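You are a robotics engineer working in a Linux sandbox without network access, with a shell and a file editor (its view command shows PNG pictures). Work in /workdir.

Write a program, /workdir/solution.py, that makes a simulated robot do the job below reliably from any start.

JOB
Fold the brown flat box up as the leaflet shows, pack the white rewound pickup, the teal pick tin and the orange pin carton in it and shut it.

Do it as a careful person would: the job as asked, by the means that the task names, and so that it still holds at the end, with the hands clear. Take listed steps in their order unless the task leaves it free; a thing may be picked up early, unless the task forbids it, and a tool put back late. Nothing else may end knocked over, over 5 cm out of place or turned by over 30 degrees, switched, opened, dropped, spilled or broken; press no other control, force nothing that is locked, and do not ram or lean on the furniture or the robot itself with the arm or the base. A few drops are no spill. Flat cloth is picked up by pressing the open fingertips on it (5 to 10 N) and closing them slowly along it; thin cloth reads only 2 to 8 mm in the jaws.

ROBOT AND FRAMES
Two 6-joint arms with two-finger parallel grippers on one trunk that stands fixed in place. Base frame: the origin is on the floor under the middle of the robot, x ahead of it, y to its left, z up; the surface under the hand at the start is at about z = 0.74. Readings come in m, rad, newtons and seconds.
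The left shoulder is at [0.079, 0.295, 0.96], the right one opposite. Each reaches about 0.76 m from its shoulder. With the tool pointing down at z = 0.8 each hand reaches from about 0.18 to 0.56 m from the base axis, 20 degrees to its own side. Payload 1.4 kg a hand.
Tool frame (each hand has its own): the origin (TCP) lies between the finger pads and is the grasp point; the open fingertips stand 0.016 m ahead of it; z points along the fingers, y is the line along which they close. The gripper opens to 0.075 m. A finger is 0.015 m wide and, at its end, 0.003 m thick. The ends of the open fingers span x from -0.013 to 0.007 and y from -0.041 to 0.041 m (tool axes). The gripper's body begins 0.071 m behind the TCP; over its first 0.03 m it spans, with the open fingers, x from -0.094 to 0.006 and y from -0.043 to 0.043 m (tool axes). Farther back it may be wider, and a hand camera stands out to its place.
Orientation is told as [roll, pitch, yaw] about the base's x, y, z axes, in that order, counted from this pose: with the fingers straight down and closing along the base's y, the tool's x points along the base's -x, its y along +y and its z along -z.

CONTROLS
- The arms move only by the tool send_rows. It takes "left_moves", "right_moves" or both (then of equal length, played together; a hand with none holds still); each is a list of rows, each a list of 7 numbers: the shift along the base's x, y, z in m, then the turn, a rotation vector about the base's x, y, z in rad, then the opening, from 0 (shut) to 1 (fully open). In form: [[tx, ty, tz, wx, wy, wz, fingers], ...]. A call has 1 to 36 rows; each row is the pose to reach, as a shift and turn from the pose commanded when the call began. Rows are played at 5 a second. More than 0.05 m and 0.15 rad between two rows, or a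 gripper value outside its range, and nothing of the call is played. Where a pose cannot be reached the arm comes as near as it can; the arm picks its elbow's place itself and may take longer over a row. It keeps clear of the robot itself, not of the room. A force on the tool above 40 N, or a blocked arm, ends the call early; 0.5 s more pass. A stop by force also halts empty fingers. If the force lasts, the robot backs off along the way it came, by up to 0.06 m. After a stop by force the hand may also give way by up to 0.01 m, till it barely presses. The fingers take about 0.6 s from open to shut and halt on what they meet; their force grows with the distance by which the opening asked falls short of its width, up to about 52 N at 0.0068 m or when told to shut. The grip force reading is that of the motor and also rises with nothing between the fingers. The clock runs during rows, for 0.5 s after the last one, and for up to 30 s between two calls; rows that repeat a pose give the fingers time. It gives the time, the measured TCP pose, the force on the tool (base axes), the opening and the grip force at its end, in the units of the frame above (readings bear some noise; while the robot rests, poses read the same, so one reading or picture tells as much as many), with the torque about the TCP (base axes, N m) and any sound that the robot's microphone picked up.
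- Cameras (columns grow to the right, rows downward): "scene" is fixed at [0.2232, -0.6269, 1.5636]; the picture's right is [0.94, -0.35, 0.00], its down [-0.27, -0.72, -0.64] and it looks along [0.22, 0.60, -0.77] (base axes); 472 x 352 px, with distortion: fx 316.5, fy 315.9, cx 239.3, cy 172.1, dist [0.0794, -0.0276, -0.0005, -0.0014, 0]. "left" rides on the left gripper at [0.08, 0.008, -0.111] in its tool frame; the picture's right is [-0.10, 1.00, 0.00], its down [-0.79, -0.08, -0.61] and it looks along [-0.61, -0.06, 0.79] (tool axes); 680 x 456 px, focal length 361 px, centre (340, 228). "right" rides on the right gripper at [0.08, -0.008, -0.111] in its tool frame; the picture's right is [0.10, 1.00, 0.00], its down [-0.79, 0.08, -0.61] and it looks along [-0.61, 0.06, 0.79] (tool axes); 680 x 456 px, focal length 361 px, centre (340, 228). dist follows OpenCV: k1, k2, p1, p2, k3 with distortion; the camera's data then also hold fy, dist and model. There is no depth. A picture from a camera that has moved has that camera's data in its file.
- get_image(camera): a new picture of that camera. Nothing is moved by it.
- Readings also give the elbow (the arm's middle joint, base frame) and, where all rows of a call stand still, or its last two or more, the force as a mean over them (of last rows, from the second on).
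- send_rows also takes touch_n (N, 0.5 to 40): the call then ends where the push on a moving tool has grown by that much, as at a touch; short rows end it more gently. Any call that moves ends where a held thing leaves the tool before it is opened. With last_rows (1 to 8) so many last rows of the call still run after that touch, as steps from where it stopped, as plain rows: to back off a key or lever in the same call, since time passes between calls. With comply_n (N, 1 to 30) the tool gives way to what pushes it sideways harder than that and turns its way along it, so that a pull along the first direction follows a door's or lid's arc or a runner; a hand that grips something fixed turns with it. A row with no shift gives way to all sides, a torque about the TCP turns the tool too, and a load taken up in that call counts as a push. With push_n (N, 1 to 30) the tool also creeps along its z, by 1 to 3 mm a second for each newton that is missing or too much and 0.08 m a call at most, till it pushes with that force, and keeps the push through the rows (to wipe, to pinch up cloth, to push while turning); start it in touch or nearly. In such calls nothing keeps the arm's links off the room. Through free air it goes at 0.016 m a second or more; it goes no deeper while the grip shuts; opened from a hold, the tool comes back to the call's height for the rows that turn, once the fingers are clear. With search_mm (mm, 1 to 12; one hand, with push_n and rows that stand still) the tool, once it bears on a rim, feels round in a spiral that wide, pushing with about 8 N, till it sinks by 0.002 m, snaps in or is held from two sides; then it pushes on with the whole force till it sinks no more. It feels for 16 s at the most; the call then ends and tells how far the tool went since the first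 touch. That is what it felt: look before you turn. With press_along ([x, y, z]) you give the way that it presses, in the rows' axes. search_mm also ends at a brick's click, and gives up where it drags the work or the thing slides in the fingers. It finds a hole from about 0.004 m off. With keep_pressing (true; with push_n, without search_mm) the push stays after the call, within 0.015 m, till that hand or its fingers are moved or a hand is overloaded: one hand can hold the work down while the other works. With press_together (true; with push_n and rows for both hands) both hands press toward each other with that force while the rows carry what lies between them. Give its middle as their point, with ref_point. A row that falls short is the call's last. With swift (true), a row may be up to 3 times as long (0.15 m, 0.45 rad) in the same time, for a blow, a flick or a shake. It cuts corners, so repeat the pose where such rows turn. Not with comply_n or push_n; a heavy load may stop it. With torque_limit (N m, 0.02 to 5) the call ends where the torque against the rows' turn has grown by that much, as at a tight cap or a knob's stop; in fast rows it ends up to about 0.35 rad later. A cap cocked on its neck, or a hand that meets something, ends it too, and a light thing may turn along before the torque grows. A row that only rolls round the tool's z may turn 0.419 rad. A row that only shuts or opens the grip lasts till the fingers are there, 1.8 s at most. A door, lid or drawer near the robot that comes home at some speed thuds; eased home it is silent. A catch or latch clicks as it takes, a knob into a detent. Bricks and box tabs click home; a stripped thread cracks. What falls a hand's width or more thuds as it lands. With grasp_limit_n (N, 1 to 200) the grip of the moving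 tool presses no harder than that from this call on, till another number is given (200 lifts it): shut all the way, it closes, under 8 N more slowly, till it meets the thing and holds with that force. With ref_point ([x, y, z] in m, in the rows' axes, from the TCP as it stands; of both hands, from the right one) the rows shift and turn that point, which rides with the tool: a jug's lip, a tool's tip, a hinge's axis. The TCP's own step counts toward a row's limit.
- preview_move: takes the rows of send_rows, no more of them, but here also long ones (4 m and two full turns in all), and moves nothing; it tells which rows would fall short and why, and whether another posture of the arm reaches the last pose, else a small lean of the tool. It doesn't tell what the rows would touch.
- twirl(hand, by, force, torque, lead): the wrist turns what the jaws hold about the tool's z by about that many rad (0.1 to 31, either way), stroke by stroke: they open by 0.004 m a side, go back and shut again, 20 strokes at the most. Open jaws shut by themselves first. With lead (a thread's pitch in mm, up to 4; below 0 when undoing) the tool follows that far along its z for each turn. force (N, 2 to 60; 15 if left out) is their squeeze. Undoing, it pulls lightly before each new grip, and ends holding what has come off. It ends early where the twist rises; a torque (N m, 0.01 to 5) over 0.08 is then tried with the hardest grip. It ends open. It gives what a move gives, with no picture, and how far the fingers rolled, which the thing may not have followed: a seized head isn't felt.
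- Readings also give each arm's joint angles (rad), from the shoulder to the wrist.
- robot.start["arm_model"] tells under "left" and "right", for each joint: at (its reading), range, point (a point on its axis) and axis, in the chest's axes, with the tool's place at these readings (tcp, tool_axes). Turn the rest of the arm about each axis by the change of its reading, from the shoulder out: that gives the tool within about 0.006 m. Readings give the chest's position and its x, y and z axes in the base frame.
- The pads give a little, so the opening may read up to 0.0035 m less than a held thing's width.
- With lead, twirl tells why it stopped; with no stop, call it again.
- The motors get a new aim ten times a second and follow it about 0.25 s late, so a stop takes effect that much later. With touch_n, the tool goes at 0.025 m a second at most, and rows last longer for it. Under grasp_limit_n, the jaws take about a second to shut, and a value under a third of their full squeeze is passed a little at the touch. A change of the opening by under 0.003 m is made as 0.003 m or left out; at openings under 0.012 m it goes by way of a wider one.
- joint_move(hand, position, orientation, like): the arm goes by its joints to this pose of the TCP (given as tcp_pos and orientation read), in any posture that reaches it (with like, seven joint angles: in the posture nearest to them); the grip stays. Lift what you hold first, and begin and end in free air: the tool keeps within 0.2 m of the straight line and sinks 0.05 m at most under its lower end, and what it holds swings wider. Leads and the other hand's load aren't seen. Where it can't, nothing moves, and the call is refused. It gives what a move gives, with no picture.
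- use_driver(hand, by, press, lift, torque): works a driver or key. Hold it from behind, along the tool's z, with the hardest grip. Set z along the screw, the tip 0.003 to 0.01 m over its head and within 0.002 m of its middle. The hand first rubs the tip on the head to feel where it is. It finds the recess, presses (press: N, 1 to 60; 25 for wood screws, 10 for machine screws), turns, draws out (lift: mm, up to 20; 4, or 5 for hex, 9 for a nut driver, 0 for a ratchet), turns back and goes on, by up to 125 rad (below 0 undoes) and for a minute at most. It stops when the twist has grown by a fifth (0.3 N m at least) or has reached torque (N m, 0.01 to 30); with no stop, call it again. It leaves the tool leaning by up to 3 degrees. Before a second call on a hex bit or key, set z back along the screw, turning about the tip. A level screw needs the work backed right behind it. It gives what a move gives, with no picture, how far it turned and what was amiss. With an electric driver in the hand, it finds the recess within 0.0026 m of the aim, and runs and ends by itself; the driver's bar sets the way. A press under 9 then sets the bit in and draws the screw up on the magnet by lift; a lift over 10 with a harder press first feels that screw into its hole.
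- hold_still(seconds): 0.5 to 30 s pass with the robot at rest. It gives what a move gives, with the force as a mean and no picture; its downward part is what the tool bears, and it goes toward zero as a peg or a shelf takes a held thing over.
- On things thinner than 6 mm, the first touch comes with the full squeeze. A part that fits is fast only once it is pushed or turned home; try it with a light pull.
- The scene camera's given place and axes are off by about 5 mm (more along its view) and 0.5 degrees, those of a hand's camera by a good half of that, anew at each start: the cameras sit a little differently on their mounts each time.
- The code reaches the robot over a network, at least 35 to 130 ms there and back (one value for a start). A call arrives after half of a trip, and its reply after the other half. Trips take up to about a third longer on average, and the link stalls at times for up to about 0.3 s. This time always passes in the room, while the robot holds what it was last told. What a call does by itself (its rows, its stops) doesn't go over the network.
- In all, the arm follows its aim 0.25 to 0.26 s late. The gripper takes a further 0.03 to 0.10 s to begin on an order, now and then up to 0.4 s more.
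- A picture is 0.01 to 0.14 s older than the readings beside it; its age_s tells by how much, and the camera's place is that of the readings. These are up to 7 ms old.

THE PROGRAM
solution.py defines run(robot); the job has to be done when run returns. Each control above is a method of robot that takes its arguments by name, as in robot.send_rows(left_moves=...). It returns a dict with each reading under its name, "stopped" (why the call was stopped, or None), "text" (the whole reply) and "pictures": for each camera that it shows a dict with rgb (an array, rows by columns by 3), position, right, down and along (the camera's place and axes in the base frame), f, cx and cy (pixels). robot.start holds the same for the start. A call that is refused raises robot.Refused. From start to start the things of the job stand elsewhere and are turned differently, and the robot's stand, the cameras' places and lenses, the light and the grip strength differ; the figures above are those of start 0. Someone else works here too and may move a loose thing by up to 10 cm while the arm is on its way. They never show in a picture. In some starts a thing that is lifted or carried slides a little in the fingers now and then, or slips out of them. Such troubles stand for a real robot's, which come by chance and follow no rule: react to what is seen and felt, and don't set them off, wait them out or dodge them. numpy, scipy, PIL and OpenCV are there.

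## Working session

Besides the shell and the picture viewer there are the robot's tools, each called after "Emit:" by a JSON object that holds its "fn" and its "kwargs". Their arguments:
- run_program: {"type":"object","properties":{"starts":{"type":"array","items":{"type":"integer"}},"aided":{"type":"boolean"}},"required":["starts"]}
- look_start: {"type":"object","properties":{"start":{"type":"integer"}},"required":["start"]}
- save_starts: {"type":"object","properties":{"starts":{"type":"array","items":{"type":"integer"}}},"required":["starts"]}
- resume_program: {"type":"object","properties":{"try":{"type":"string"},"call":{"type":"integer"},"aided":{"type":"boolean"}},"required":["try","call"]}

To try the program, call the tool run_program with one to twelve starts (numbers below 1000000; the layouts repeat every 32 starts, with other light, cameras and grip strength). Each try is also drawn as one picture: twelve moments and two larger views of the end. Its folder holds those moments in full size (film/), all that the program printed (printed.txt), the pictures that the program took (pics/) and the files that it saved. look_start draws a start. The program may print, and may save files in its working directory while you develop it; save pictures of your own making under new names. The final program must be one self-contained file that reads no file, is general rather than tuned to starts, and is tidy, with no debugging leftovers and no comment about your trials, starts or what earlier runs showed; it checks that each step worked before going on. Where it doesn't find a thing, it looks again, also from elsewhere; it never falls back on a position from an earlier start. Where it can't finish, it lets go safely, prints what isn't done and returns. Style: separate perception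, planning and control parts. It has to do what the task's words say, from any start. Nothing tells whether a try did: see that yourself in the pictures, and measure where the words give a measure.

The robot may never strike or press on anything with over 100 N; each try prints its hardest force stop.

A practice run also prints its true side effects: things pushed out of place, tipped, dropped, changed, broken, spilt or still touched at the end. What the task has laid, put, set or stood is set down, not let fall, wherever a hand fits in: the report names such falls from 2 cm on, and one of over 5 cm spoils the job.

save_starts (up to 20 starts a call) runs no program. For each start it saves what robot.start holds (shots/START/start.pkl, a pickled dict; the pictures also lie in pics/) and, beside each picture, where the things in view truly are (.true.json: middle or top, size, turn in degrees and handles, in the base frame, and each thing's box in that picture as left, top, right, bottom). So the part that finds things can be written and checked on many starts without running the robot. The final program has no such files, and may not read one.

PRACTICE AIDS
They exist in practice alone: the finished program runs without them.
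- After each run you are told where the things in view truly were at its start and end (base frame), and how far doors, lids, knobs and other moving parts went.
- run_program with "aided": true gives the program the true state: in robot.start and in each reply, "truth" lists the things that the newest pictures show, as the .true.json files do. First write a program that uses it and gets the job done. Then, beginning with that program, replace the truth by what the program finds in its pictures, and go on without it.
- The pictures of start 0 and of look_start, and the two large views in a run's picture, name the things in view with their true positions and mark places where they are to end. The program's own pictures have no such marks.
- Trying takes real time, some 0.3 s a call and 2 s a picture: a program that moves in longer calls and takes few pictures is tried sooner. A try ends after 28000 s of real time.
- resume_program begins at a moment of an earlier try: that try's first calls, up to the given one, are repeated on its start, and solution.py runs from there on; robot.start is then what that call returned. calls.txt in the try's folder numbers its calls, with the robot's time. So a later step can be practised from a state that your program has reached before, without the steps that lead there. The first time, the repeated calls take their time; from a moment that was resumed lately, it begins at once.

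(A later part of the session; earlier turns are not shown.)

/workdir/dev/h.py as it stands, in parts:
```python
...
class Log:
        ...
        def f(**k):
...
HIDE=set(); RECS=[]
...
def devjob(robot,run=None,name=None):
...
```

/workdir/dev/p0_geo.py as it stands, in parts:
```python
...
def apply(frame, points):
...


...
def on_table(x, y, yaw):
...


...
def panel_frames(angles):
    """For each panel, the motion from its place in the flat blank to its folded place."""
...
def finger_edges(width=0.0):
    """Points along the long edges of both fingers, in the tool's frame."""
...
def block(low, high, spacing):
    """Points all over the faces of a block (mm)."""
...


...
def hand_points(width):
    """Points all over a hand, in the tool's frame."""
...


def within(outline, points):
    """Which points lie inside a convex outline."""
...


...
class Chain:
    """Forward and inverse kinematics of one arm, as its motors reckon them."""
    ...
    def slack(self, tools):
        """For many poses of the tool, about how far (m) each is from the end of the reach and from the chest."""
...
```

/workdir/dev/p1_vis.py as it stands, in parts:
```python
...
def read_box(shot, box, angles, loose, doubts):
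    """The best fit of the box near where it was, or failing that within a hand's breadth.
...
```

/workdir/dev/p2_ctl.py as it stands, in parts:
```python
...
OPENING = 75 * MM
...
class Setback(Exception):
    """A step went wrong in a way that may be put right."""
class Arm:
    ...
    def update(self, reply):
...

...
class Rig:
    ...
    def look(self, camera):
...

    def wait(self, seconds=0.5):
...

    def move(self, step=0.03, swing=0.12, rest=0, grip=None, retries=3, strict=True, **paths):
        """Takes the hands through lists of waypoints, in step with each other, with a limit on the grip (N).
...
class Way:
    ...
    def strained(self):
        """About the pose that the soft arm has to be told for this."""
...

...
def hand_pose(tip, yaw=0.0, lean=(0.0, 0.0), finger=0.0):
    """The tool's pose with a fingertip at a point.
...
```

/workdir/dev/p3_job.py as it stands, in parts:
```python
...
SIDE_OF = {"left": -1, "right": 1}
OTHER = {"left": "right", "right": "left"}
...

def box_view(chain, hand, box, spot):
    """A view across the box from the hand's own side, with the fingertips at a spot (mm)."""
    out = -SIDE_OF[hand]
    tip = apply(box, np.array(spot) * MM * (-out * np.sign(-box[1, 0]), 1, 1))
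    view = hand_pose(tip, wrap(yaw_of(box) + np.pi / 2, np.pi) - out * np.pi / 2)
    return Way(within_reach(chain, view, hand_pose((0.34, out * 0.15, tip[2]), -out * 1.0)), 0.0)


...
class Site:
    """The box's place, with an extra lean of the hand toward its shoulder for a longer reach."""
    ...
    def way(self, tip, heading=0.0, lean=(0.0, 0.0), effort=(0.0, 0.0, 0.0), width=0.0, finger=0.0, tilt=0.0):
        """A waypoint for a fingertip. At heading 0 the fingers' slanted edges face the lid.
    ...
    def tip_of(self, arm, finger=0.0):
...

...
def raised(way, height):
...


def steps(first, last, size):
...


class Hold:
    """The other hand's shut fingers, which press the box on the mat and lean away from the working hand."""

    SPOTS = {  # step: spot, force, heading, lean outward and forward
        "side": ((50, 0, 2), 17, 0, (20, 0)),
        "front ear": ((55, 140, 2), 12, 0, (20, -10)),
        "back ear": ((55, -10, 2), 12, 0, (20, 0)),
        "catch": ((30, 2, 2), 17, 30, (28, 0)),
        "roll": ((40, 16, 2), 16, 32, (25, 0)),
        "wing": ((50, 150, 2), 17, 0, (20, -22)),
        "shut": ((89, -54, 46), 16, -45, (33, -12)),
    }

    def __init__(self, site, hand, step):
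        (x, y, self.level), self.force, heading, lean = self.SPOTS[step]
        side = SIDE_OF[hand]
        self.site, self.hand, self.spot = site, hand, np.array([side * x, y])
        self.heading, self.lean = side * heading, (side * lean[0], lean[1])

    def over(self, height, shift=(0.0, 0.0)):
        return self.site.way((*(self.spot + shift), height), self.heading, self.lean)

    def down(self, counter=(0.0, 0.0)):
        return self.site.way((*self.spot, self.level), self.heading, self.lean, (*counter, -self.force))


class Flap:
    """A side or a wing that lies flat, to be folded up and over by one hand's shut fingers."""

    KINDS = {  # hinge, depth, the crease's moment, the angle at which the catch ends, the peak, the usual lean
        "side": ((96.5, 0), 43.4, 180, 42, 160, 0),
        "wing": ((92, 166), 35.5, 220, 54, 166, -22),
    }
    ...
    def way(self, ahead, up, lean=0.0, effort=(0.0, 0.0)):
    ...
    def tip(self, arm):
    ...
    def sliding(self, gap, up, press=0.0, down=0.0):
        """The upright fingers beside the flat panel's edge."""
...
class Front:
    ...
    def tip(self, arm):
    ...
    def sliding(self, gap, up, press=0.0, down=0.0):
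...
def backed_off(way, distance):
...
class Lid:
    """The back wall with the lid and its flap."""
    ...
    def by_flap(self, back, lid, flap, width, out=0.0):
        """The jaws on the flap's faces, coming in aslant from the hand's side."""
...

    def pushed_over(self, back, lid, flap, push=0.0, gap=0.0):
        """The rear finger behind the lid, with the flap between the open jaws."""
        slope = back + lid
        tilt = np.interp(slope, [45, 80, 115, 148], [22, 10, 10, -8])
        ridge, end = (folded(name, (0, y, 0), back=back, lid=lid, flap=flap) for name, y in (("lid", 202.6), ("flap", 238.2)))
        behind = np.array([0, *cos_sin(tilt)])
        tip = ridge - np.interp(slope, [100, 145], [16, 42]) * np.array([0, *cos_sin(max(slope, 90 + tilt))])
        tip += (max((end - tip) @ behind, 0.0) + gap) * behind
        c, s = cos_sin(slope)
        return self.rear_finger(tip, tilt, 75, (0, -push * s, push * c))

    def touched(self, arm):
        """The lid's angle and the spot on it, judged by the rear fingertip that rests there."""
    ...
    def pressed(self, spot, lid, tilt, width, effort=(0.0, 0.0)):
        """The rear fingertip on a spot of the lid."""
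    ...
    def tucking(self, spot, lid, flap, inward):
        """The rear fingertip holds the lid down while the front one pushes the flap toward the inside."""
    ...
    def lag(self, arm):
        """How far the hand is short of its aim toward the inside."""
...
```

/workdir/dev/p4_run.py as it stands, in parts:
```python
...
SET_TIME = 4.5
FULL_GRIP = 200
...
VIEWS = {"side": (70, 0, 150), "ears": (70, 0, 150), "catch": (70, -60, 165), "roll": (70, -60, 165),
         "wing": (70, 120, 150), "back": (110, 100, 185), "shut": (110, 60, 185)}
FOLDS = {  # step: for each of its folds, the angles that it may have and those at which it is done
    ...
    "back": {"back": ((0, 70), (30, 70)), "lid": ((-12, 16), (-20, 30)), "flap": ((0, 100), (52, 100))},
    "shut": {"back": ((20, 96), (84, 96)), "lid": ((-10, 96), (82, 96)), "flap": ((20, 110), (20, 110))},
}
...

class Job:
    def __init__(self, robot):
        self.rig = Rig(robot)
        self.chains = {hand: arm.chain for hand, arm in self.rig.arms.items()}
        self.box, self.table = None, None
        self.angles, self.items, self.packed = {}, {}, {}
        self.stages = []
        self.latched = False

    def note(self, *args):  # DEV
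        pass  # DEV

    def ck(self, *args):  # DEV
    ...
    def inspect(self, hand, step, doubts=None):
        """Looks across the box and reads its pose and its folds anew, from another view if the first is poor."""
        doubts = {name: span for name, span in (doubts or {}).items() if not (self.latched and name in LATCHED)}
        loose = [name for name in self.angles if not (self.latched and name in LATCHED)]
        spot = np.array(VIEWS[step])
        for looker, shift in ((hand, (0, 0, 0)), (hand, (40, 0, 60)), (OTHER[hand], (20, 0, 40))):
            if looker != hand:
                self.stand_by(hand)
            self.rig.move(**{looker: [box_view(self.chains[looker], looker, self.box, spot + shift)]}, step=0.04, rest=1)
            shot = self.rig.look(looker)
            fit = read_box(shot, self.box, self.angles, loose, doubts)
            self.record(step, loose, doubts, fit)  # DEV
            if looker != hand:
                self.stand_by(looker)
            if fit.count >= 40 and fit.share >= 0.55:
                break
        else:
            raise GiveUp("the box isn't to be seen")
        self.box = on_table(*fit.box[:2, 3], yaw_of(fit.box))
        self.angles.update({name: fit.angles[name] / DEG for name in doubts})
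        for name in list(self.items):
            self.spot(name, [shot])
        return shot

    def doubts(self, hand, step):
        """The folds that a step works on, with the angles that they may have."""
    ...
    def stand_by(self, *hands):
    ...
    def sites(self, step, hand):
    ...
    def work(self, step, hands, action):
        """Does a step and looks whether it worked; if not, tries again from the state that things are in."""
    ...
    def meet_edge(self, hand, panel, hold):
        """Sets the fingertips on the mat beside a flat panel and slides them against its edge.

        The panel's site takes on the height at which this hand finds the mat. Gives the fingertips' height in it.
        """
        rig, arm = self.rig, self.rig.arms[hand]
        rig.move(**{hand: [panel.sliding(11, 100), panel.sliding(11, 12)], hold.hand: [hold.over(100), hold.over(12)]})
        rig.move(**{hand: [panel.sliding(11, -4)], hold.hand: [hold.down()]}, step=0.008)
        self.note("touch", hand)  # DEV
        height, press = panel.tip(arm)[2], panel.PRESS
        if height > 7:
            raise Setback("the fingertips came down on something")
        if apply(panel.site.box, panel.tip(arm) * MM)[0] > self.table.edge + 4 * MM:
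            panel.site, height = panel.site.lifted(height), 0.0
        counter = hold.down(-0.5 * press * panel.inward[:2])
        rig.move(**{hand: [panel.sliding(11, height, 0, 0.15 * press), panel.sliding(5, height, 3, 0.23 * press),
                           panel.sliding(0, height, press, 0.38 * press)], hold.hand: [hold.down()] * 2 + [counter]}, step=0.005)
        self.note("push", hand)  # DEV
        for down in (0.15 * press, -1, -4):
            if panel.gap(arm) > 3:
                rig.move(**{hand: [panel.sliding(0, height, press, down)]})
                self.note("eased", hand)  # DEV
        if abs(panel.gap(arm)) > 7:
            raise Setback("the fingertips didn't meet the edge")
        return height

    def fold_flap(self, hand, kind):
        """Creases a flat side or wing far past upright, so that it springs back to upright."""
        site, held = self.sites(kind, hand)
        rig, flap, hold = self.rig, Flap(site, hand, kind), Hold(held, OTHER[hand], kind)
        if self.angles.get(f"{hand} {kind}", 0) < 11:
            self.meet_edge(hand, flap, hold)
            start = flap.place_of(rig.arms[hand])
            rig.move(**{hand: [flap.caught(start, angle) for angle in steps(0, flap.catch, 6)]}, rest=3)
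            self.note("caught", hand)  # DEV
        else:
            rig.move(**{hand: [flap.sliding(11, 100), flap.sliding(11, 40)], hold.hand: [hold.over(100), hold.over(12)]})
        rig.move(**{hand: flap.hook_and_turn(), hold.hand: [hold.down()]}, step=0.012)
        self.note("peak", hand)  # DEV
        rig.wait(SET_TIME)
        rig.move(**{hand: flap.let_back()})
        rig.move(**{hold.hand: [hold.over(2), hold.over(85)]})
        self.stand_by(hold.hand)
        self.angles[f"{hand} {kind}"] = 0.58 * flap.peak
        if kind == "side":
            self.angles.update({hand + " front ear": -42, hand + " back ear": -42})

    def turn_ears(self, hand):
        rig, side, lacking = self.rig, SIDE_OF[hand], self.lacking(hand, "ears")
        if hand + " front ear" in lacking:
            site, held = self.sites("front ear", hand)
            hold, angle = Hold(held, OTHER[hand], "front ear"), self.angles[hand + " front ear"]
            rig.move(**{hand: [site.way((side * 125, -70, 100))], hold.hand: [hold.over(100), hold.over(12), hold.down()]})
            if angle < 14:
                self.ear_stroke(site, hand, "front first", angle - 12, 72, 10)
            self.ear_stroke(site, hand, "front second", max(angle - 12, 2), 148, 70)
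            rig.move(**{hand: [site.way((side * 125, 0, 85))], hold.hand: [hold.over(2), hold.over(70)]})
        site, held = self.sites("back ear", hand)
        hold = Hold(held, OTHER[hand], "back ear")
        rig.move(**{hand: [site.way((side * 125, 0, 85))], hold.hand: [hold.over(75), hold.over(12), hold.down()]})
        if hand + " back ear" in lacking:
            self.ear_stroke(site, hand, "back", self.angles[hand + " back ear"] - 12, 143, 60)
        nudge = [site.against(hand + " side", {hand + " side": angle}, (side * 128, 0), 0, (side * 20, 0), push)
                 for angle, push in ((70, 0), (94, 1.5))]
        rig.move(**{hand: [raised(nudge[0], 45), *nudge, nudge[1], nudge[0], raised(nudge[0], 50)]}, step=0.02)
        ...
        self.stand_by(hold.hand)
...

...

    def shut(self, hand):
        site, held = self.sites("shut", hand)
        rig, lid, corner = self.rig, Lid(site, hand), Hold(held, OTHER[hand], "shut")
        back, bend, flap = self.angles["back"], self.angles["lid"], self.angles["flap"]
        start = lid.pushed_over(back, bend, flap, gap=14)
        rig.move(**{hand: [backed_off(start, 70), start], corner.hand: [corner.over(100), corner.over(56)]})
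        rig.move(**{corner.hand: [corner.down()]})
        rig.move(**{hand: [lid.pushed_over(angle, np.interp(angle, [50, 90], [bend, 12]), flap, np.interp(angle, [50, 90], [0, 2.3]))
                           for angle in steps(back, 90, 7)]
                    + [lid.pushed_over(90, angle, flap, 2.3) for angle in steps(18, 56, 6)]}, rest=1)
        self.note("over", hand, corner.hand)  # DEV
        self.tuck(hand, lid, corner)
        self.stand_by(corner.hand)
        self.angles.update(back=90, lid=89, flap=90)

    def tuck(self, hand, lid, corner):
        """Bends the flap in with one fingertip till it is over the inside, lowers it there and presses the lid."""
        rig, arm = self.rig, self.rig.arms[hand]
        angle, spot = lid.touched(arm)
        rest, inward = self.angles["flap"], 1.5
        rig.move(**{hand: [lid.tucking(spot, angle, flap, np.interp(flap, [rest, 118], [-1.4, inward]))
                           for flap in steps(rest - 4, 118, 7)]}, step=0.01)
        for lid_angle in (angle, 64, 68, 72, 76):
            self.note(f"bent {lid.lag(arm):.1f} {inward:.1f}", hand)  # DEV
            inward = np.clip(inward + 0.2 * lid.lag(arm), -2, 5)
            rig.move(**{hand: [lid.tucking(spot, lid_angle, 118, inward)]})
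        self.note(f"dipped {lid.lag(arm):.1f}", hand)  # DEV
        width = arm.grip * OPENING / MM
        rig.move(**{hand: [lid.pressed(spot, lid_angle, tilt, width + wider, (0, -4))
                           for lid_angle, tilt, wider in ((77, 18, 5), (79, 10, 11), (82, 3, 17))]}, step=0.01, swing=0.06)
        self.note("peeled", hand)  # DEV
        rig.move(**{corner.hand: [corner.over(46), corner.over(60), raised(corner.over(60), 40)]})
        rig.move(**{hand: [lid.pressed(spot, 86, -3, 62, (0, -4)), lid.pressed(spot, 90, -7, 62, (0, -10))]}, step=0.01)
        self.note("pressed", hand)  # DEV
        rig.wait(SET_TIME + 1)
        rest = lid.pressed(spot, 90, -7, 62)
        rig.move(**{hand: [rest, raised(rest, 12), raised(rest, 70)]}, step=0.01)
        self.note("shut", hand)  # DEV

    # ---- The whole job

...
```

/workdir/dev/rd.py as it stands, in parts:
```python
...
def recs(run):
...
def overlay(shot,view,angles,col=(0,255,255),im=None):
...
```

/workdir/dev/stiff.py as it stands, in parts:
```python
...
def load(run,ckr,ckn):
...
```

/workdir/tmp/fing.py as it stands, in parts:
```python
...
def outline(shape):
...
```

```bash
cd /workdir; cat > tmp/hold1.py <<'E'
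import sys; sys.path.insert(0,'/workdir/dev')
from p4_run import *
import pickle
np.set_printoptions(precision=0,suppress=True,linewidth=200)
st=pickle.load(open('/workdir/shots/23/start.pkl','rb')); ch={h:Chain(st,h) for h in HANDS}
S=Site(np.eye(4)); lid=Lid(S,'left')
def moving(b,l,f):
    fr=panel_frames({k:v*DEG for k,v in {'back':b,'lid':l,'flap':f,'left wing':98,'right wing':98}.items()}); P=[]
    for n in ('lid','flap','left wing','right wing'):
        p=PANELS[n]; lo,hi=p.outline.min(0)/MM,p.outline.max(0)/MM; g=block((*lo,1.5),(*hi,1.5),3); m=p.outline.mean(0)
        P.append(apply(fr[n],g[within(m+1.001*(p.outline-m),g)]))
    return np.concatenate(P)
states=[((90,l,67),lid.pushed_over(90,l,67,2.3)) for l in (12,24,36,46,56)]+[((90,57,f),lid.tucking(162,57,f,0)) for f in (70,95,118)]+[((90,l,110),lid.tucking(162,l,118,0)) for l in (66,76)]
tl=[cKDTree(moving(*a)) for a,w in states]; th=[cKDTree(apply(w.pose,hand_points(w.width))) for a,w in states]
boxes=np.array([on_table(x,y,a*DEG) for x,y,a in ((.36,0,-90),(.40,0,-90),(.44,0,-90),(.40,.06,-90),(.40,-.06,-90),(.4,0,-75),(.4,0,-105))])
for spot,hd,lean in [((89,-54),-45,(33,-12)),((84,-50),-45,(33,-12)),((84,-50),-65,(33,-8)),((84,-50),-80,(33,-6)),((84,-50),-65,(33,0)),((84,-50),-65,(38,-8)),((84,-50),-30,(38,-8)),((84,-52),0,(38,-8)),((84,-52),0,(45,-4)),((84,-52),30,(45,-4)),((80,-52),0,(48,0))]:
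    w=S.way((*spot,46),hd,lean,(0,0,-14)); P=apply(w.pose,np.r_[hand_points(0),finger_edges()])
    print(spot,hd,lean,'lid',np.array([t.query(P)[0].min()/MM for t in tl]),'hand',np.array([t.query(P)[0].min()/MM for t in th]),'slack',np.minimum(ch['right'].slack(boxes@w.pose),ch['right'].slack(boxes@w.strained()))/MM,'low',round(P[:,2].min()/MM))
E
OMP_NUM_THREADS=1 python3 tmp/hold1.py
```

```text
(89, -54) -45 (33, -12) lid [46. 34. 34. 30. 20. 20. 20. 20. 16. 13.] hand [59. 44. 42. 44. 48. 54. 49. 45. 38. 45.] slack [ 44.  76. 113.  76.  76. 108.  55.] low 43
(84, -50) -45 (33, -12) lid [40. 27. 28. 24. 15. 14. 14. 14. 10.  7.] hand [53. 38. 36. 38. 43. 48. 43. 39. 32. 39.] slack [ 47.  80. 116.  80.  80. 111.  59.] low 43
(84, -50) -65 (33, -8) lid [38. 31. 24. 23. 18. 17. 13. 18. 11.  7.] hand [13.  8.  8.  8.  8. 12. 14. 17. 27. 31.] slack [ 69.  76.  81.  47. 110. 131.  15.] low 43
(84, -50) -80 (33, -6) lid [38. 34. 27. 21. 17. 17. 13. 17. 10.  4.] hand [ 7.  9.  9. 10. 10. 12. 16. 17. 22. 26.] slack [ 31.  38.  44.   8.  73.  95. -25.] low 43
(84, -50) -65 (33, 0) lid [27. 23. 18. 19. 14. 13. 13. 13.  7.  4.] hand [ 8.  9. 10.  9. 10. 12. 16. 17. 24. 29.] slack [ 78.  84.  89.  55. 117. 132.  23.] low 43
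(84, -50) -65 (38, -8) lid [42. 39. 30. 24. 19. 19. 14. 19. 11.  7.] hand [24. 21. 21. 20. 20. 23. 26. 29. 36. 43.] slack [ 72.  78.  83.  47. 112. 136.  15.] low 37
(84, -50) -30 (38, -8) lid [36. 30. 26. 20. 11. 11. 11. 11.  7.  4.] hand [75. 62. 61. 62. 57. 55. 51. 49. 46. 44.] slack [ 40.  75. 112.  75.  75. 113.  47.] low 43
(84, -52) 0 (38, -8) lid [16. 15. 13.  9.  6.  5.  5.  5.  3.  1.] hand [68. 63. 60. 52. 46. 46. 46. 42. 39. 39.] slack [ 22.  59.  98.  59.  59. 108.  22.] low 44
(84, -52) 0 (45, -4) lid [18. 21. 16. 11.  7.  6.  6.  6.  4.  1.] hand [81. 75. 72. 65. 58. 58. 57. 55. 51. 51.] slack [ 27.  66. 105.  66.  66. 118.  24.] low 44
(84, -52) 30 (45, -4) lid [3. 2. 1. 1. 1. 1. 1. 1. 0. 1.] hand [47. 41. 33. 27. 24. 24. 24. 24. 25. 34.] slack [ 35.  74. 114.  74.  74. 131.  23.] low 42
(80, -52) 0 (48, 0) lid [16. 17. 13.  8.  3.  3.  3.  3.  1.  1.] hand [84. 77. 74. 69. 60. 61. 59. 57. 53. 52.] slack [ 35.  74. 114.  74.  74. 124.  31.] low 44
```

```bash
cd /workdir; cat > tmp/wing1.py <<'E'
import numpy as np
E=np.array([(8.1,0),(9.8,8.5),(16.3,17.7),(29.4,27.1),(45.6,35.5),(83,35.5)])
P=np.concatenate([np.linspace(a,b,30) for a,b in zip(E,E[1:])])
for b in range(40,92,5):
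    out=[]
    for l in range(30,90):
        s=np.radians(b+l); h=np.array([56.6+43.2*np.cos(np.radians(b)),1.5+43.2*np.sin(np.radians(b))])
        Q=h+P[:,:1]*[np.cos(s),np.sin(s)]+.985*P[:,1:]*[-np.sin(s),np.cos(s)]
        m=(Q[:,0]>51.5)&(Q[:,0]<54.5)
        if m.any() and Q[m,1].min()<43: break
    print(b,l,end=' | ')
E
python3 tmp/wing1.py
cat > tmp/hold2.py <<'E'
import sys; sys.path.insert(0,'/workdir/dev')
from p4_run import *
np.set_printoptions(precision=0,suppress=True,linewidth=200)
S=Site(np.eye(4))
F=np.r_[finger_edges(),block((-4,-2.5,15.9),(7,2.5,16),1)]
for spot,hd,lean in [((89,-54),-45,(33,-12)),((85,-50),-55,(37,-10)),((84,-49),-60,(38,-9))]:
    P=apply(S.way((*spot,46),hd,lean).pose,F)/MM; print(spot,hd,lean)
    for dy in (9,6,3,0,-3,-6,-9):
        row=[]
        for dx in (-9,-6,-3,0,3,6,9,12):
            Q=P+(dx,dy,0); fw=(Q[:,1]>-57.5)&(Q[:,1]<-48.5)&(Q[:,0]<94); sd=(Q[:,0]>95)&(Q[:,0]<98)&(Q[:,1]>-53)
            a=(Q[fw,2]-46).min() if fw.any() else 99; b=(Q[sd,2]-45).min() if sd.any() else 99
            row.append(f"{'F' if a<b else 'S'}{-min(a,b):4.0f}")
        print(f'{dy:3d}',' '.join(row))
E
python3 tmp/hold2.py
```

```text
40 77 | 45 74 | 50 71 | 55 67 | 60 64 | 65 63 | 70 63 | 75 63 | 80 66 | 85 89 | 90 89 | (89, -54) -45 (33, -12)
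  9 F   0 F   0 F   0 S   1 S   2 S   1 S  -0 S  -2
  6 F   2 F   2 F   2 F   2 S   2 S   1 S  -0 S  -2
  3 F   3 F   3 F   3 F   3 S   2 S   1 S  -1 S  -3
  0 F   3 F   3 F   3 F   3 S   2 S   0 S  -2 S -99
 -3 F   3 F   3 F   3 F   3 F   1 S  -0 S -99 S -99
 -6 F   2 F   2 F   2 F   2 F   1 S -99 S -99 S -99
 -9 F   0 F   0 F   0 F   0 S -99 S -99 S -99 S -99
(85, -50) -55 (37, -10)
  9 S  -2 S  -1 S  -0 S   0 S   2 S   2 S   2 S  -0
  6 F  -1 F  -1 S  -0 S   0 S   2 S   2 S   2 S  -0
  3 F   1 F   1 F   1 F   1 S   2 S   2 S   2 S  -0
  0 F   3 F   3 F   3 F   3 F   3 S   2 S   2 S  -0
 -3 F   3 F   3 F   3 F   3 F   3 S   2 S   2 S  -1
 -6 F   3 F   3 F   3 F   3 F   3 F   2 S   1 S  -1
 -9 F   3 F   3 F   3 F   3 F   3 F   2 F  -1 S -99
(84, -49) -60 (38, -9)
  9 S  -2 S  -1 S  -0 S   1 S   2 S   2 S   3 S   1
  6 S  -2 S  -1 S  -0 S   1 S   2 S   2 S   3 S   1
  3 F   0 F   0 F   0 S   1 S   2 S   2 S   3 S   1
  0 F   3 F   3 F   3 F   3 F   3 F   3 S   3 S   1
 -3 F   4 F   4 F   4 F   4 F   4 F   3 S   3 S   0
 -6 F   4 F   4 F   4 F   4 F   4 F   3 S   2 S  -0
 -9 F   4 F   4 F   4 F   4 F   4 F   3 F   0 F  -2
```

```bash
cd /workdir; cp -r dev dev_bak3; python3 - <<'E'
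import re
p='dev/p3_job.py'; s=open(p).read()
s=s.replace('''"shut": ((89, -54, 46), 16, -45, (33, -12)),''','''"shut": ((84, -49, 47), 14, -56, (37, -10)),''')
s=s.replace('''        return self.site.way((*self.spot, self.level), self.heading, self.lean, (*counter, -self.force))
''','''        return self.site.way((*self.spot, self.level), self.heading, self.lean, (*counter, -self.force))

    def set_down(self):
        """They touch before they press, since the told pose of a pressing hand lies aside of its true one."""
        return [self.over(100), self.over(self.level + 10), self.over(self.level - 2), self.down()]

    def bears(self, arm):
        return self.site.tip_of(arm)[2] > self.level - 14
''')
s=s.replace('''    def pushed_over(self, back, lid, flap, push=0.0, gap=0.0):
        """The rear finger behind the lid, with the flap between the open jaws."""''','''    def pushed_over(self, back, lid, flap, push=0.0, gap=0.0):
        """The rear finger behind the lid, with the flap between the open jaws."""''')
open(p,'w').write(s)
p='dev/p4_run.py'; s=open(p).read()
a=s.index('    def shut(self, hand):'); b=s.index('    def tuck(self')
s=s[:a]+'''    def shut(self, hand):
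        site, held = self.sites("shut", hand)
        rig, lid, corner = self.rig, Lid(site, hand), Hold(held, OTHER[hand], "shut")
        rig.move(**{corner.hand: corner.set_down()})
        self.note("held", corner.hand)  # DEV
        if not corner.bears(rig.arms[corner.hand]):
            raise Setback("the holding fingers missed the box's corner")
        if self.angles["lid"] > 32 and self.angles["back"] < 75:
            self.flatten_lid(hand, lid)
        back, bend, flap = self.angles["back"], self.angles["lid"], self.angles["flap"]
        start = lid.pushed_over(back, bend, flap, gap=14)
        upright = min(bend + (90 - back) * (0.25 if bend < 10 else 0.55), 56)
        rig.move(**{hand: [backed_off(start, 70), start]})
        rig.move(**{hand: [lid.pushed_over(angle, np.interp(angle, [back, 90], [bend, upright]), flap,
                                           np.interp(angle, [back, 90], [0, 2.3])) for angle in steps(back, 90, 7)],
                    corner.hand: [corner.down(), corner.down(), corner.down((0, 2))]})
        self.note("upright", hand, corner.hand)  # DEV
        rig.move(**{hand: [lid.pushed_over(90, angle, flap, 2.3) for angle in steps(upright, 56, 6)],
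                    corner.hand: [corner.down((0, 2))] * 3 + [corner.down()]}, rest=1)
        self.note("over", hand, corner.hand)  # DEV
        self.ck("over")  # DEV
        if not corner.bears(rig.arms[corner.hand]):
            raise Setback("the holding fingers slid off the box's corner")
        self.tuck(hand, lid, corner)
        self.stand_by(corner.hand)
        self.angles.update(back=88, lid=92, flap=88)

    def flatten_lid(self, hand, lid):
        """Takes the crease out of a lid that has sprung open again, since it would close before the back wall is up."""
        rig, back, bend, flap = self.rig, self.angles["back"], self.angles["lid"], self.angles["flap"]
        rig.move(**{hand: [lid.by_flap(back, bend, flap, 54, 70), lid.by_flap(back, bend, flap, 54)]})
        rig.move(**{hand: [lid.by_flap(back, bend, flap, 0)]}, rest=3)
        self.note("pinched", hand)  # DEV
        rig.move(**{hand: [lid.by_flap(back * share, bend * share, 115 + (flap - 115) * share, 0) for share in steps(0.9, 0, 0.1)]})
        self.note("flat", hand)  # DEV
        rig.wait(SET_TIME)
        rig.move(**{hand: [lid.by_flap(14, 10, 90, 0)] + [lid.by_flap(25, 20, 67, width) for width in (0, 24, 24)]
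                    + [lid.by_flap(25, 20, 67, 24, 60)]})
        self.note("let go", hand)  # DEV
        self.angles.update(back=25, lid=20, flap=67)
        self.inspect(hand, "back", {"back": (0, 60), "lid": (0, 40)})

'''+s[b:]
s=s.replace('''        for lid_angle in (angle, 64, 68, 72, 76):
            self.note(f"bent {lid.lag(arm):.1f} {inward:.1f}", hand)  # DEV
''','''        for lid_angle in (angle, 64, 68, 72, 76):
            self.note(f"bent {lid.lag(arm):.1f} {inward:.1f}", hand)  # DEV
            if lid_angle == self.LEAVE:
                rig.move(**{corner.hand: [corner.over(47), corner.over(60, (SIDE_OF[corner.hand] * 10, 0)), corner.over(100, (SIDE_OF[corner.hand] * 50, 0))]})
                self.note("left", hand)  # DEV
''')
s=s.replace('''        rig.move(**{corner.hand: [corner.over(46), corner.over(60), raised(corner.over(60), 40)]})
''','''        if not self.LEAVE:
            rig.move(**{corner.hand: [corner.over(46), corner.over(60), raised(corner.over(60), 40)]})
''')
s=s.replace("class Job:\n","class Job:\n    LEAVE = 64\n\n")
s=s.replace("hold.hand: [hold.over(100), hold.over(12), hold.down()]","hold.hand: hold.set_down()")
s=s.replace("hold.hand: [hold.over(75), hold.over(12), hold.down()]","hold.hand: hold.set_down()")
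s=s.replace("hold.hand: [hold.down()]}, step=0.008)","hold.hand: hold.set_down()[2:]}, step=0.008)")
s=s.replace("rig.move(**{hand: [flap.sliding(11, 100), flap.sliding(11, 40)], hold.hand: [hold.over(100), hold.over(12)]})","rig.move(**{hand: [flap.sliding(11, 100), flap.sliding(11, 40)], hold.hand: hold.set_down()})")
open(p,'w').write(s)
E
cat > solution.py <<'E'
import sys; sys.path.insert(0,'/workdir/dev')
from h import *
import p4_run; p4_run.ATTEMPTS=1
HIDE.update({'LS','RS','lfe','rfe','top','IW','FW'})
@main
def run(robot):
    j=devjob(robot,'072_start23','shut1_0')
    j.shut('left'); j.inspect('left','shut',j.doubts('left','shut')); j.note('end')
    print('DONE')
E
OMP_NUM_THREADS=1 python3 -c "
import sys; sys.path.insert(0,'dev'); import p4_run"
```

```text
(no output)
```

Emit:
{"fn": "resume_program", "kwargs": {"try": "072_start23", "call": 251, "aided": true}}

```text
start 23: the program ran to its end; ended at 696 s after 18 calls; force stops 0; side effects: none; picture: runs/073_start23/film.png
truly, at the start (base frame, m): brown flat box middle [0.388, -0.02, 0.741], turned -92.0 degrees; white rewound pickup middle [0.276, 0.185, 0.749], turned 19.0 degrees; brown flat box inside top [0.39, -0.02, 0.743], turned -92.0 degrees; teal pick tin middle [0.32, -0.238, 0.748], turned 25.0 degrees; orange pin carton middle [0.537, -0.254, 0.748], turned -43.0 degrees; brown flat box left front ear middle [0.311, 0.1, 0.741], turned to -0.0 degrees (shut 90.0, open 0.0); brown flat box inner wall middle [0.261, -0.016, 0.741], turned to -0.0 degrees (shut 90.0, open 0.0); brown flat box wall top middle [0.285, -0.017, 0.741], turned to -0.0 degrees (shut 90.0, open 0.0); brown flat box front wall middle [0.31, -0.018, 0.741], turned to -0.0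 degrees (shut 90.0, open 0.0); brown flat box left side middle [0.392, 0.098, 0.741], turned to 0.0 degrees (shut 90.0, open 0.0); brown flat box right front ear middle [0.304, -0.136, 0.741], turned to -0.0 degrees (shut 90.0, open 0.0); brown flat box right side middle [0.384, -0.138, 0.741], turned to 0.0 degrees (shut 90.0, open 0.0); brown flat box left back ear middle [0.469, 0.095, 0.741], turned to 0.0 degrees (shut 90.0, open 0.0); brown flat box back wall middle [0.466, -0.023, 0.741], turned to -0.0 degrees (shut 90.0, open 0.0); brown flat box right back ear middle [0.462, -0.14, 0.741], turned to 0.0 degrees (shut 90.0, open 0.0); small valve middle [0.358, -0.379, 0.778], turned -90.0 degrees
truly, at the end (base frame, m): brown flat box middle [0.389, -0.019, 0.741], turned -91.0 degrees; brown flat box inside top [0.39, -0.019, 0.743], turned -91.0 degrees; brown flat box right side middle [0.386, -0.115, 0.763], turned to 91.6 degrees (shut 90.0, open 0.0); brown flat box right lid wing middle [0.392, -0.109, 0.766], turned to 98.3 degrees (shut 90.0, open 0.0); brown flat box left lid wing middle [0.396, 0.07, 0.766], turned to 99.9 degrees (shut 90.0, open 0.0); brown flat box right front ear middle [0.333, -0.087, 0.762], turned to 89.6 degrees (shut 90.0, open 0.0); brown flat box left side middle [0.391, 0.077, 0.763], turned to 89.9 degrees (shut 90.0, open 0.0); small valve middle [0.42, -0.379, 0.778], turned -90.0 degrees; brown flat box lid middle [0.396, -0.019, 0.781], turned to 96.2 degrees (shut 90.0, open 0.0); brown flat box wall top middle [0.335, -0.018, 0.785], turned to 82.5 degrees (shut 90.0, open 0.0); brown flat box back wall middle [0.446, -0.02, 0.763], turned to 87.4 degrees (shut 90.0, open 0.0); small valve middle [0.482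, -0.379, 0.778], turned -90.0 degrees; rectifier valve middle [0.358, -0.431, 0.794], turned -55.0 degrees; brown flat box inner wall middle [0.339, -0.018, 0.764], turned to 96.5 degrees (shut 90.0, open 0.0); valve block middle [0.42, -0.405, 0.749], turned -90.0 degrees; brown flat box lid flap middle [0.343, -0.018, 0.761], turned to 83.4 degrees (shut 90.0, open 0.0)
truly, parts that move: brown flat box left front ear turns from 90 (shut) to 0 (open) degrees: -0 at the start, -0 to 90.9 on the way, 89.5 at the end; brown flat box inner wall turns from 90 (shut) to 0 (open) degrees: -0 at the start, -0 to 109.5 on the way, 96.5 at the end; brown flat box wall top turns from 90 (shut) to 0 (open) degrees: -0 at the start, -0 to 99.1 on the way, 82.5 at the end; brown flat box front wall turns from 90 (shut) to 0 (open) degrees: -0 at the start, -0 to 90.6 on the way, 89.4 at the end; brown flat box left side turns from 90 (shut) to 0 (open) degrees: 0 at the start, 0 to 92 on the way, 89.9 at the end; brown flat box right front ear turns from 90 (shut) to 0 (open) degrees: -0 at the start, -0 to 91.1 on the way, 89.6 at the end; brown flat box right side turns from 90 (shut) to 0 (open) degrees: 0 at the start, 0 to 92.1 on the way, 91.6 at the end; brown flat box left back ear turns from 90 (shut) to 0 (open) degrees: 0 at the start, 0 to 90 on the way, 89.4 at the end
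DONE
```

```bash
cd /workdir; cut -c1-230 runs/073_start23/log.txt; cat runs/073_start23/cks.txt
```

```text
[252] 662s held: rbe=88 BW=39 lw=101 rw=98 box[398, -20, 741] -91 t0 |r tip[84.7, -51.7, 45.8] P[-4.4, 0.8, -19.8] w0
[254] 667s upright: rbe=90 BW=91 lid=17 flap=67 lw=101 rw=98 box[398, -19, 741] -91 t0 |l tip[-11.5, -4.0, 114.2] P[-0.3, -2.9, 0.4] w75 |r tip[84.5, -49.5, 45.9] P[-4.1, 2.4, -20.0] w0
[255] 669s over: BW=91 lid=58 flap=67 lw=101 rw=98 box[398, -19, 741] -91 t0 |l tip[-11.9, -32.1, 83.9] P[0.1, -1.1, -1.3] w75 |r tip[84.0, -50.7, 45.8] P[-1.8, 0.0, -18.3] w0
[256] 672s bent 0.7 1.5: BW=86 lid=67 flap=105 lw=101 rw=98 box[398, -19, 741] -91 t0 |l tip[-14.5, -15.4, 74.3] P[0.8, 1.7, -1.4] w42
[257] 673s bent -0.9 1.6: BW=85 lid=67 flap=110 lw=101 rw=98 box[398, -19, 741] -91 t0 |l tip[-14.7, -13.7, 74.7] P[0.9, 1.3, -1.2] w40
[258] 675s left: BW=84 lid=68 flap=108 lw=101 rw=98 box[398, -19, 741] -91 t0 |l tip[-14.6, -13.6, 74.9] P[1.1, 1.3, -1.5] w40
[259] 676s bent -1.0 1.4: BW=85 lid=75 flap=108 lw=101 rw=98 box[398, -19, 741] -91 t0 |l tip[-14.7, -17.2, 64.7] P[0.9, 1.1, -1.1] w40
[260] 676s bent -1.2 1.2: BW=85 lid=79 flap=107 lw=101 rw=98 box[399, -19, 741] -91 t0 |l tip[-14.8, -18.4, 58.9] P[0.3, 0.2, 0.3] w40
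[261] 677s bent -0.9 1.0: BW=86 lid=82 flap=107 lw=101 rw=98 box[399, -19, 741] -91 t0 |l tip[-14.3, -19.6, 54.4] P[0.9, 1.0, -1.1] w40
[262] 678s dipped -0.8: BW=86 lid=84 flap=108 lw=101 rw=98 box[399, -19, 741] -91 t0 |l tip[-14.0, -20.3, 50.9] P[1.9, 2.6, -3.7] w40
[263] 681s peeled: lbe=89 BW=87 lid=87 flap=91 lw=100 box[393, -19, 741] -91 t0 |l tip[-12.4, -25.5, 50.3] P[0.2, -2.6, -1.0] w56
[264] 682s pressed: lbe=89 BW=87 lid=96 flap=83 lw=100 box[389, -19, 741] -91 t0 |l tip[-14.7, -26.7, 44.5] P[-0.1, -3.2, -4.5] w62
[266] 691s shut: BW=87 lid=96 flap=83 lw=100 rw=98 box[389, -19, 741] -91 t0 |l tip[-14.3, -35.3, 115.8] P[0.3, -0.4, 2.1] w62
  [269] fit shut l n229 s0.99 d[-4.9, -7.3, -2.5] -0.7 BW?=86/87 lid?=80/96 flap?=88/83 lbe=81/89 rw=103/98
[269] 696s end: lbe=89 rbe=89 lid=96 lw=100 rw=98 box[389, -19, 741] -91 t0
DONE
over 255
```

View /workdir/runs/073_start23/film.png

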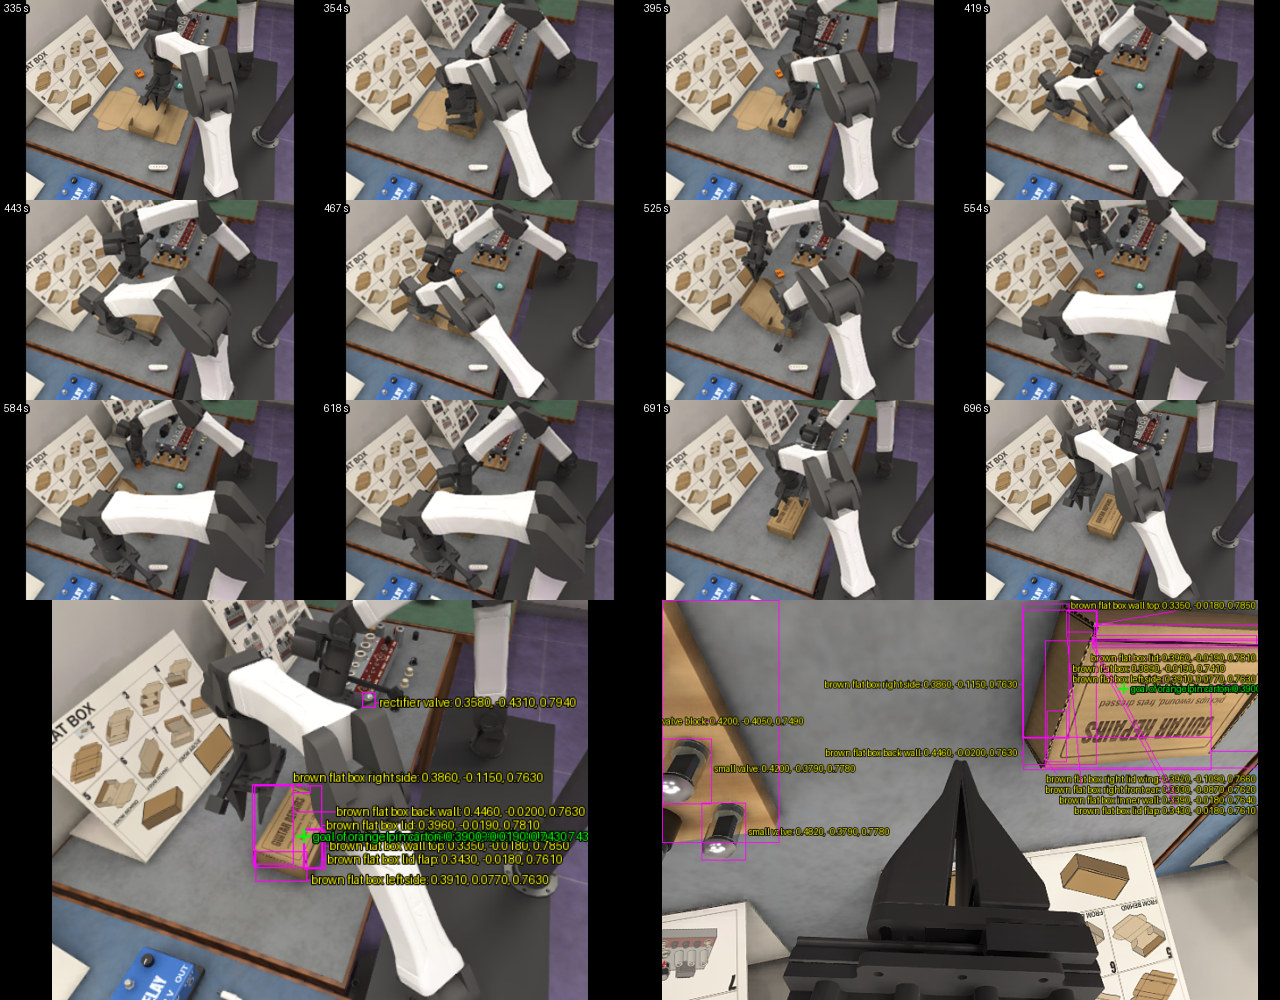

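```bash
cd /workdir; cat > tmp/v1.py <<'E'
import sys; sys.path.insert(0,'/workdir/dev')
from rd import *
ims=[]
for run,idx in (('073_start23',-1),('072_start23',-1),('072_start23',-3)):
    r=recs(run)[idx]; s=r['shot'](); f=read_box(s,r['box'],r['angles'],r['loose'],r['doubts'])
    im=overlay(s,f.view,f.angles); ims.append(cv2.resize(im[::-1,::-1],None,fx=.9,fy=.9))
    if run[:3]=='073': ims.append(cv2.resize(np.uint8(s.rgb[::-1,::-1,::-1]),None,fx=.9,fy=.9))
cv2.imwrite('tmp/a.png',np.vstack([np.hstack(ims[:2]),np.hstack(ims[2:])]))
E
OMP_NUM_THREADS=1 python3 tmp/v1.py
```

```text
(no output)
```

View /workdir/tmp/a.png

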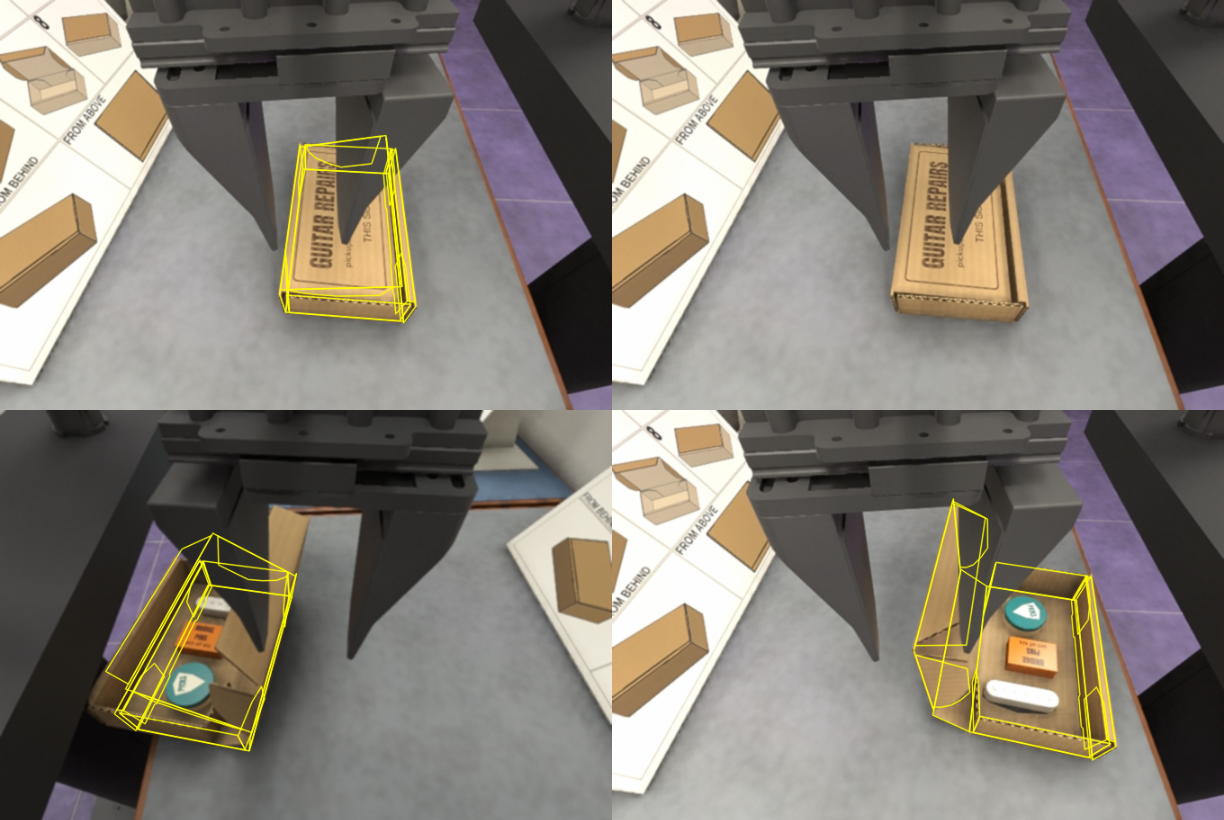

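```bash
cd /workdir; python3 - <<'E'
p='dev/p3_job.py'; s=open(p).read()
s=s.replace('''def box_view(chain, hand, box, spot):''','''def box_view(chain, hand, box, spot, width=0.0):''')
s=s.replace('''hand_pose((0.34, out * 0.15, tip[2]), -out * 1.0)), 0.0)''','''hand_pose((0.34, out * 0.15, tip[2]), -out * 1.0)), width)''')
open(p,'w').write(s)
p='dev/p4_run.py'; s=open(p).read()
s=s.replace('''"shut": (110, 60, 185)}''','''"lid": (110, 60, 185), "shut": (120, 0, 170)}''')
s=s.replace('''"lid": ((-10, 96), (82, 96)), "flap": ((20, 110), (20, 110))},''','''"lid": ((-10, 96), (82, 110))},''')
s=s.replace('''"back": ((20, 96), (84, 96))''','''"back": ((20, 92), (80, 100))''')
s=s.replace('''            self.rig.move(**{looker: [box_view(self.chains[looker], looker, self.box, spot + shift)]}, step=0.04, rest=1)
            shot = self.rig.look(looker)
            fit = read_box(shot, self.box, self.angles, loose, doubts)
''','''            view = box_view(self.chains[looker], looker, self.box, spot + shift, OPENING * (step == "shut"))
            self.rig.move(**{looker: [view]}, step=0.04, rest=1, grip=FULL_GRIP)
            shot = self.rig.look(looker)
            fit = read_box(shot, self.box, self.angles, loose, doubts)
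            if fit.share < 0.85 and self.angles != self.last_seen:
                fit = max(fit, read_box(shot, self.box, self.last_seen, loose, doubts), key=lambda fit: fit.count)
''')
s=s.replace('''        self.angles.update({name: fit.angles[name] / DEG for name in doubts})
''','''        self.angles.update({name: fit.angles[name] / DEG for name in doubts})
        self.last_seen = dict(self.angles)
''')
s=s.replace("self.angles, self.items, self.packed = {}, {}, {}","self.angles, self.last_seen, self.items, self.packed = {}, {}, {}, {}")
s=s.replace('''        back, bend, flap = self.angles["back"], self.angles["lid"], self.angles["flap"]
        start = lid.pushed_over''','''        back, bend, flap = self.angles["back"], self.angles["lid"], self.angles["flap"]
        start = lid.pushed_over''')
s=s.replace('''        self.angles.update(back=88, lid=92, flap=88)''','''        self.angles.update(back=88, lid=94)''')
s=s.replace('''            if lid_angle == self.LEAVE:
                rig.move(**{corner.hand: [corner.over(47), corner.over(60, (SIDE_OF[corner.hand] * 10, 0)), corner.over(100, (SIDE_OF[corner.hand] * 50, 0))]})
                self.note("left", hand)  # DEV
''','''            if lid_angle == 64:
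                rig.move(**{corner.hand: corner.lift_off(10, 50)})
''')
s=s.replace('''        if not self.LEAVE:
            rig.move(**{corner.hand: [corner.over(46), corner.over(60), raised(corner.over(60), 40)]})
''','')
s=s.replace("class Job:\n    LEAVE = 64\n\n","class Job:\n")
s=s.replace("for flap in steps(rest - 4, 118, 7)]}, step=0.01)","for flap in steps(rest - 4, 118, 7)]}, step=0.01, grip=20)")
s=s.replace('''self.inspect(hand, "back", {"back": (0, 60), "lid": (0, 40)})''','''self.inspect(hand, "back", {"back": (0, 60), "lid": (0, 40)})''')
open(p,'w').write(s)
p='dev/p3_job.py'; s=open(p).read()
s=s.replace('''    def bears(self, arm):''','''    def lift_off(self, *outward):
        side = SIDE_OF[self.hand]
        return [self.over(self.level)] + [self.over(self.level + 1.2 * shift, (side * shift, 0)) for shift in outward]

    def bears(self, arm):''')
open(p,'w').write(s)
E
sed -i 's/"lid": (110, 60, 185), //' dev/p4_run.py
cat > solution.py <<'E'
import sys; sys.path.insert(0,'/workdir/dev')
from h import *
import p4_run; p4_run.ATTEMPTS=2
from p4_run import *
HIDE.update({'LS','RS','lfe','rfe','top','IW','FW'})
@main
def run(robot):
    j=devjob(robot,'072_start23','shut1_0'); j.last_seen=dict(j.angles)
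    real=j.tuck
    def fake(hand,lid,corner):
        j.tuck=real; a,spot=lid.touched(j.rig.arms[hand])
        j.rig.move(**{corner.hand:corner.lift_off(10,50)})
        j.rig.move(**{hand:[lid.pressed(spot,80,-8,75,(0,-4))]},step=.01); j.rig.wait(4); j.note('fake',hand)
        w=lid.pressed(spot,80,-8,75); j.rig.move(**{hand:[w,raised(w,12),raised(w,70)]},step=.01); j.note('off',hand)
    j.tuck=fake
    j.work('shut',HANDS,j.shut); j.note('end')
    print('DONE')
E
OMP_NUM_THREADS=1 python3 -c "
import sys; sys.path.insert(0,'dev'); import p4_run"
```

```text
(no output)
```

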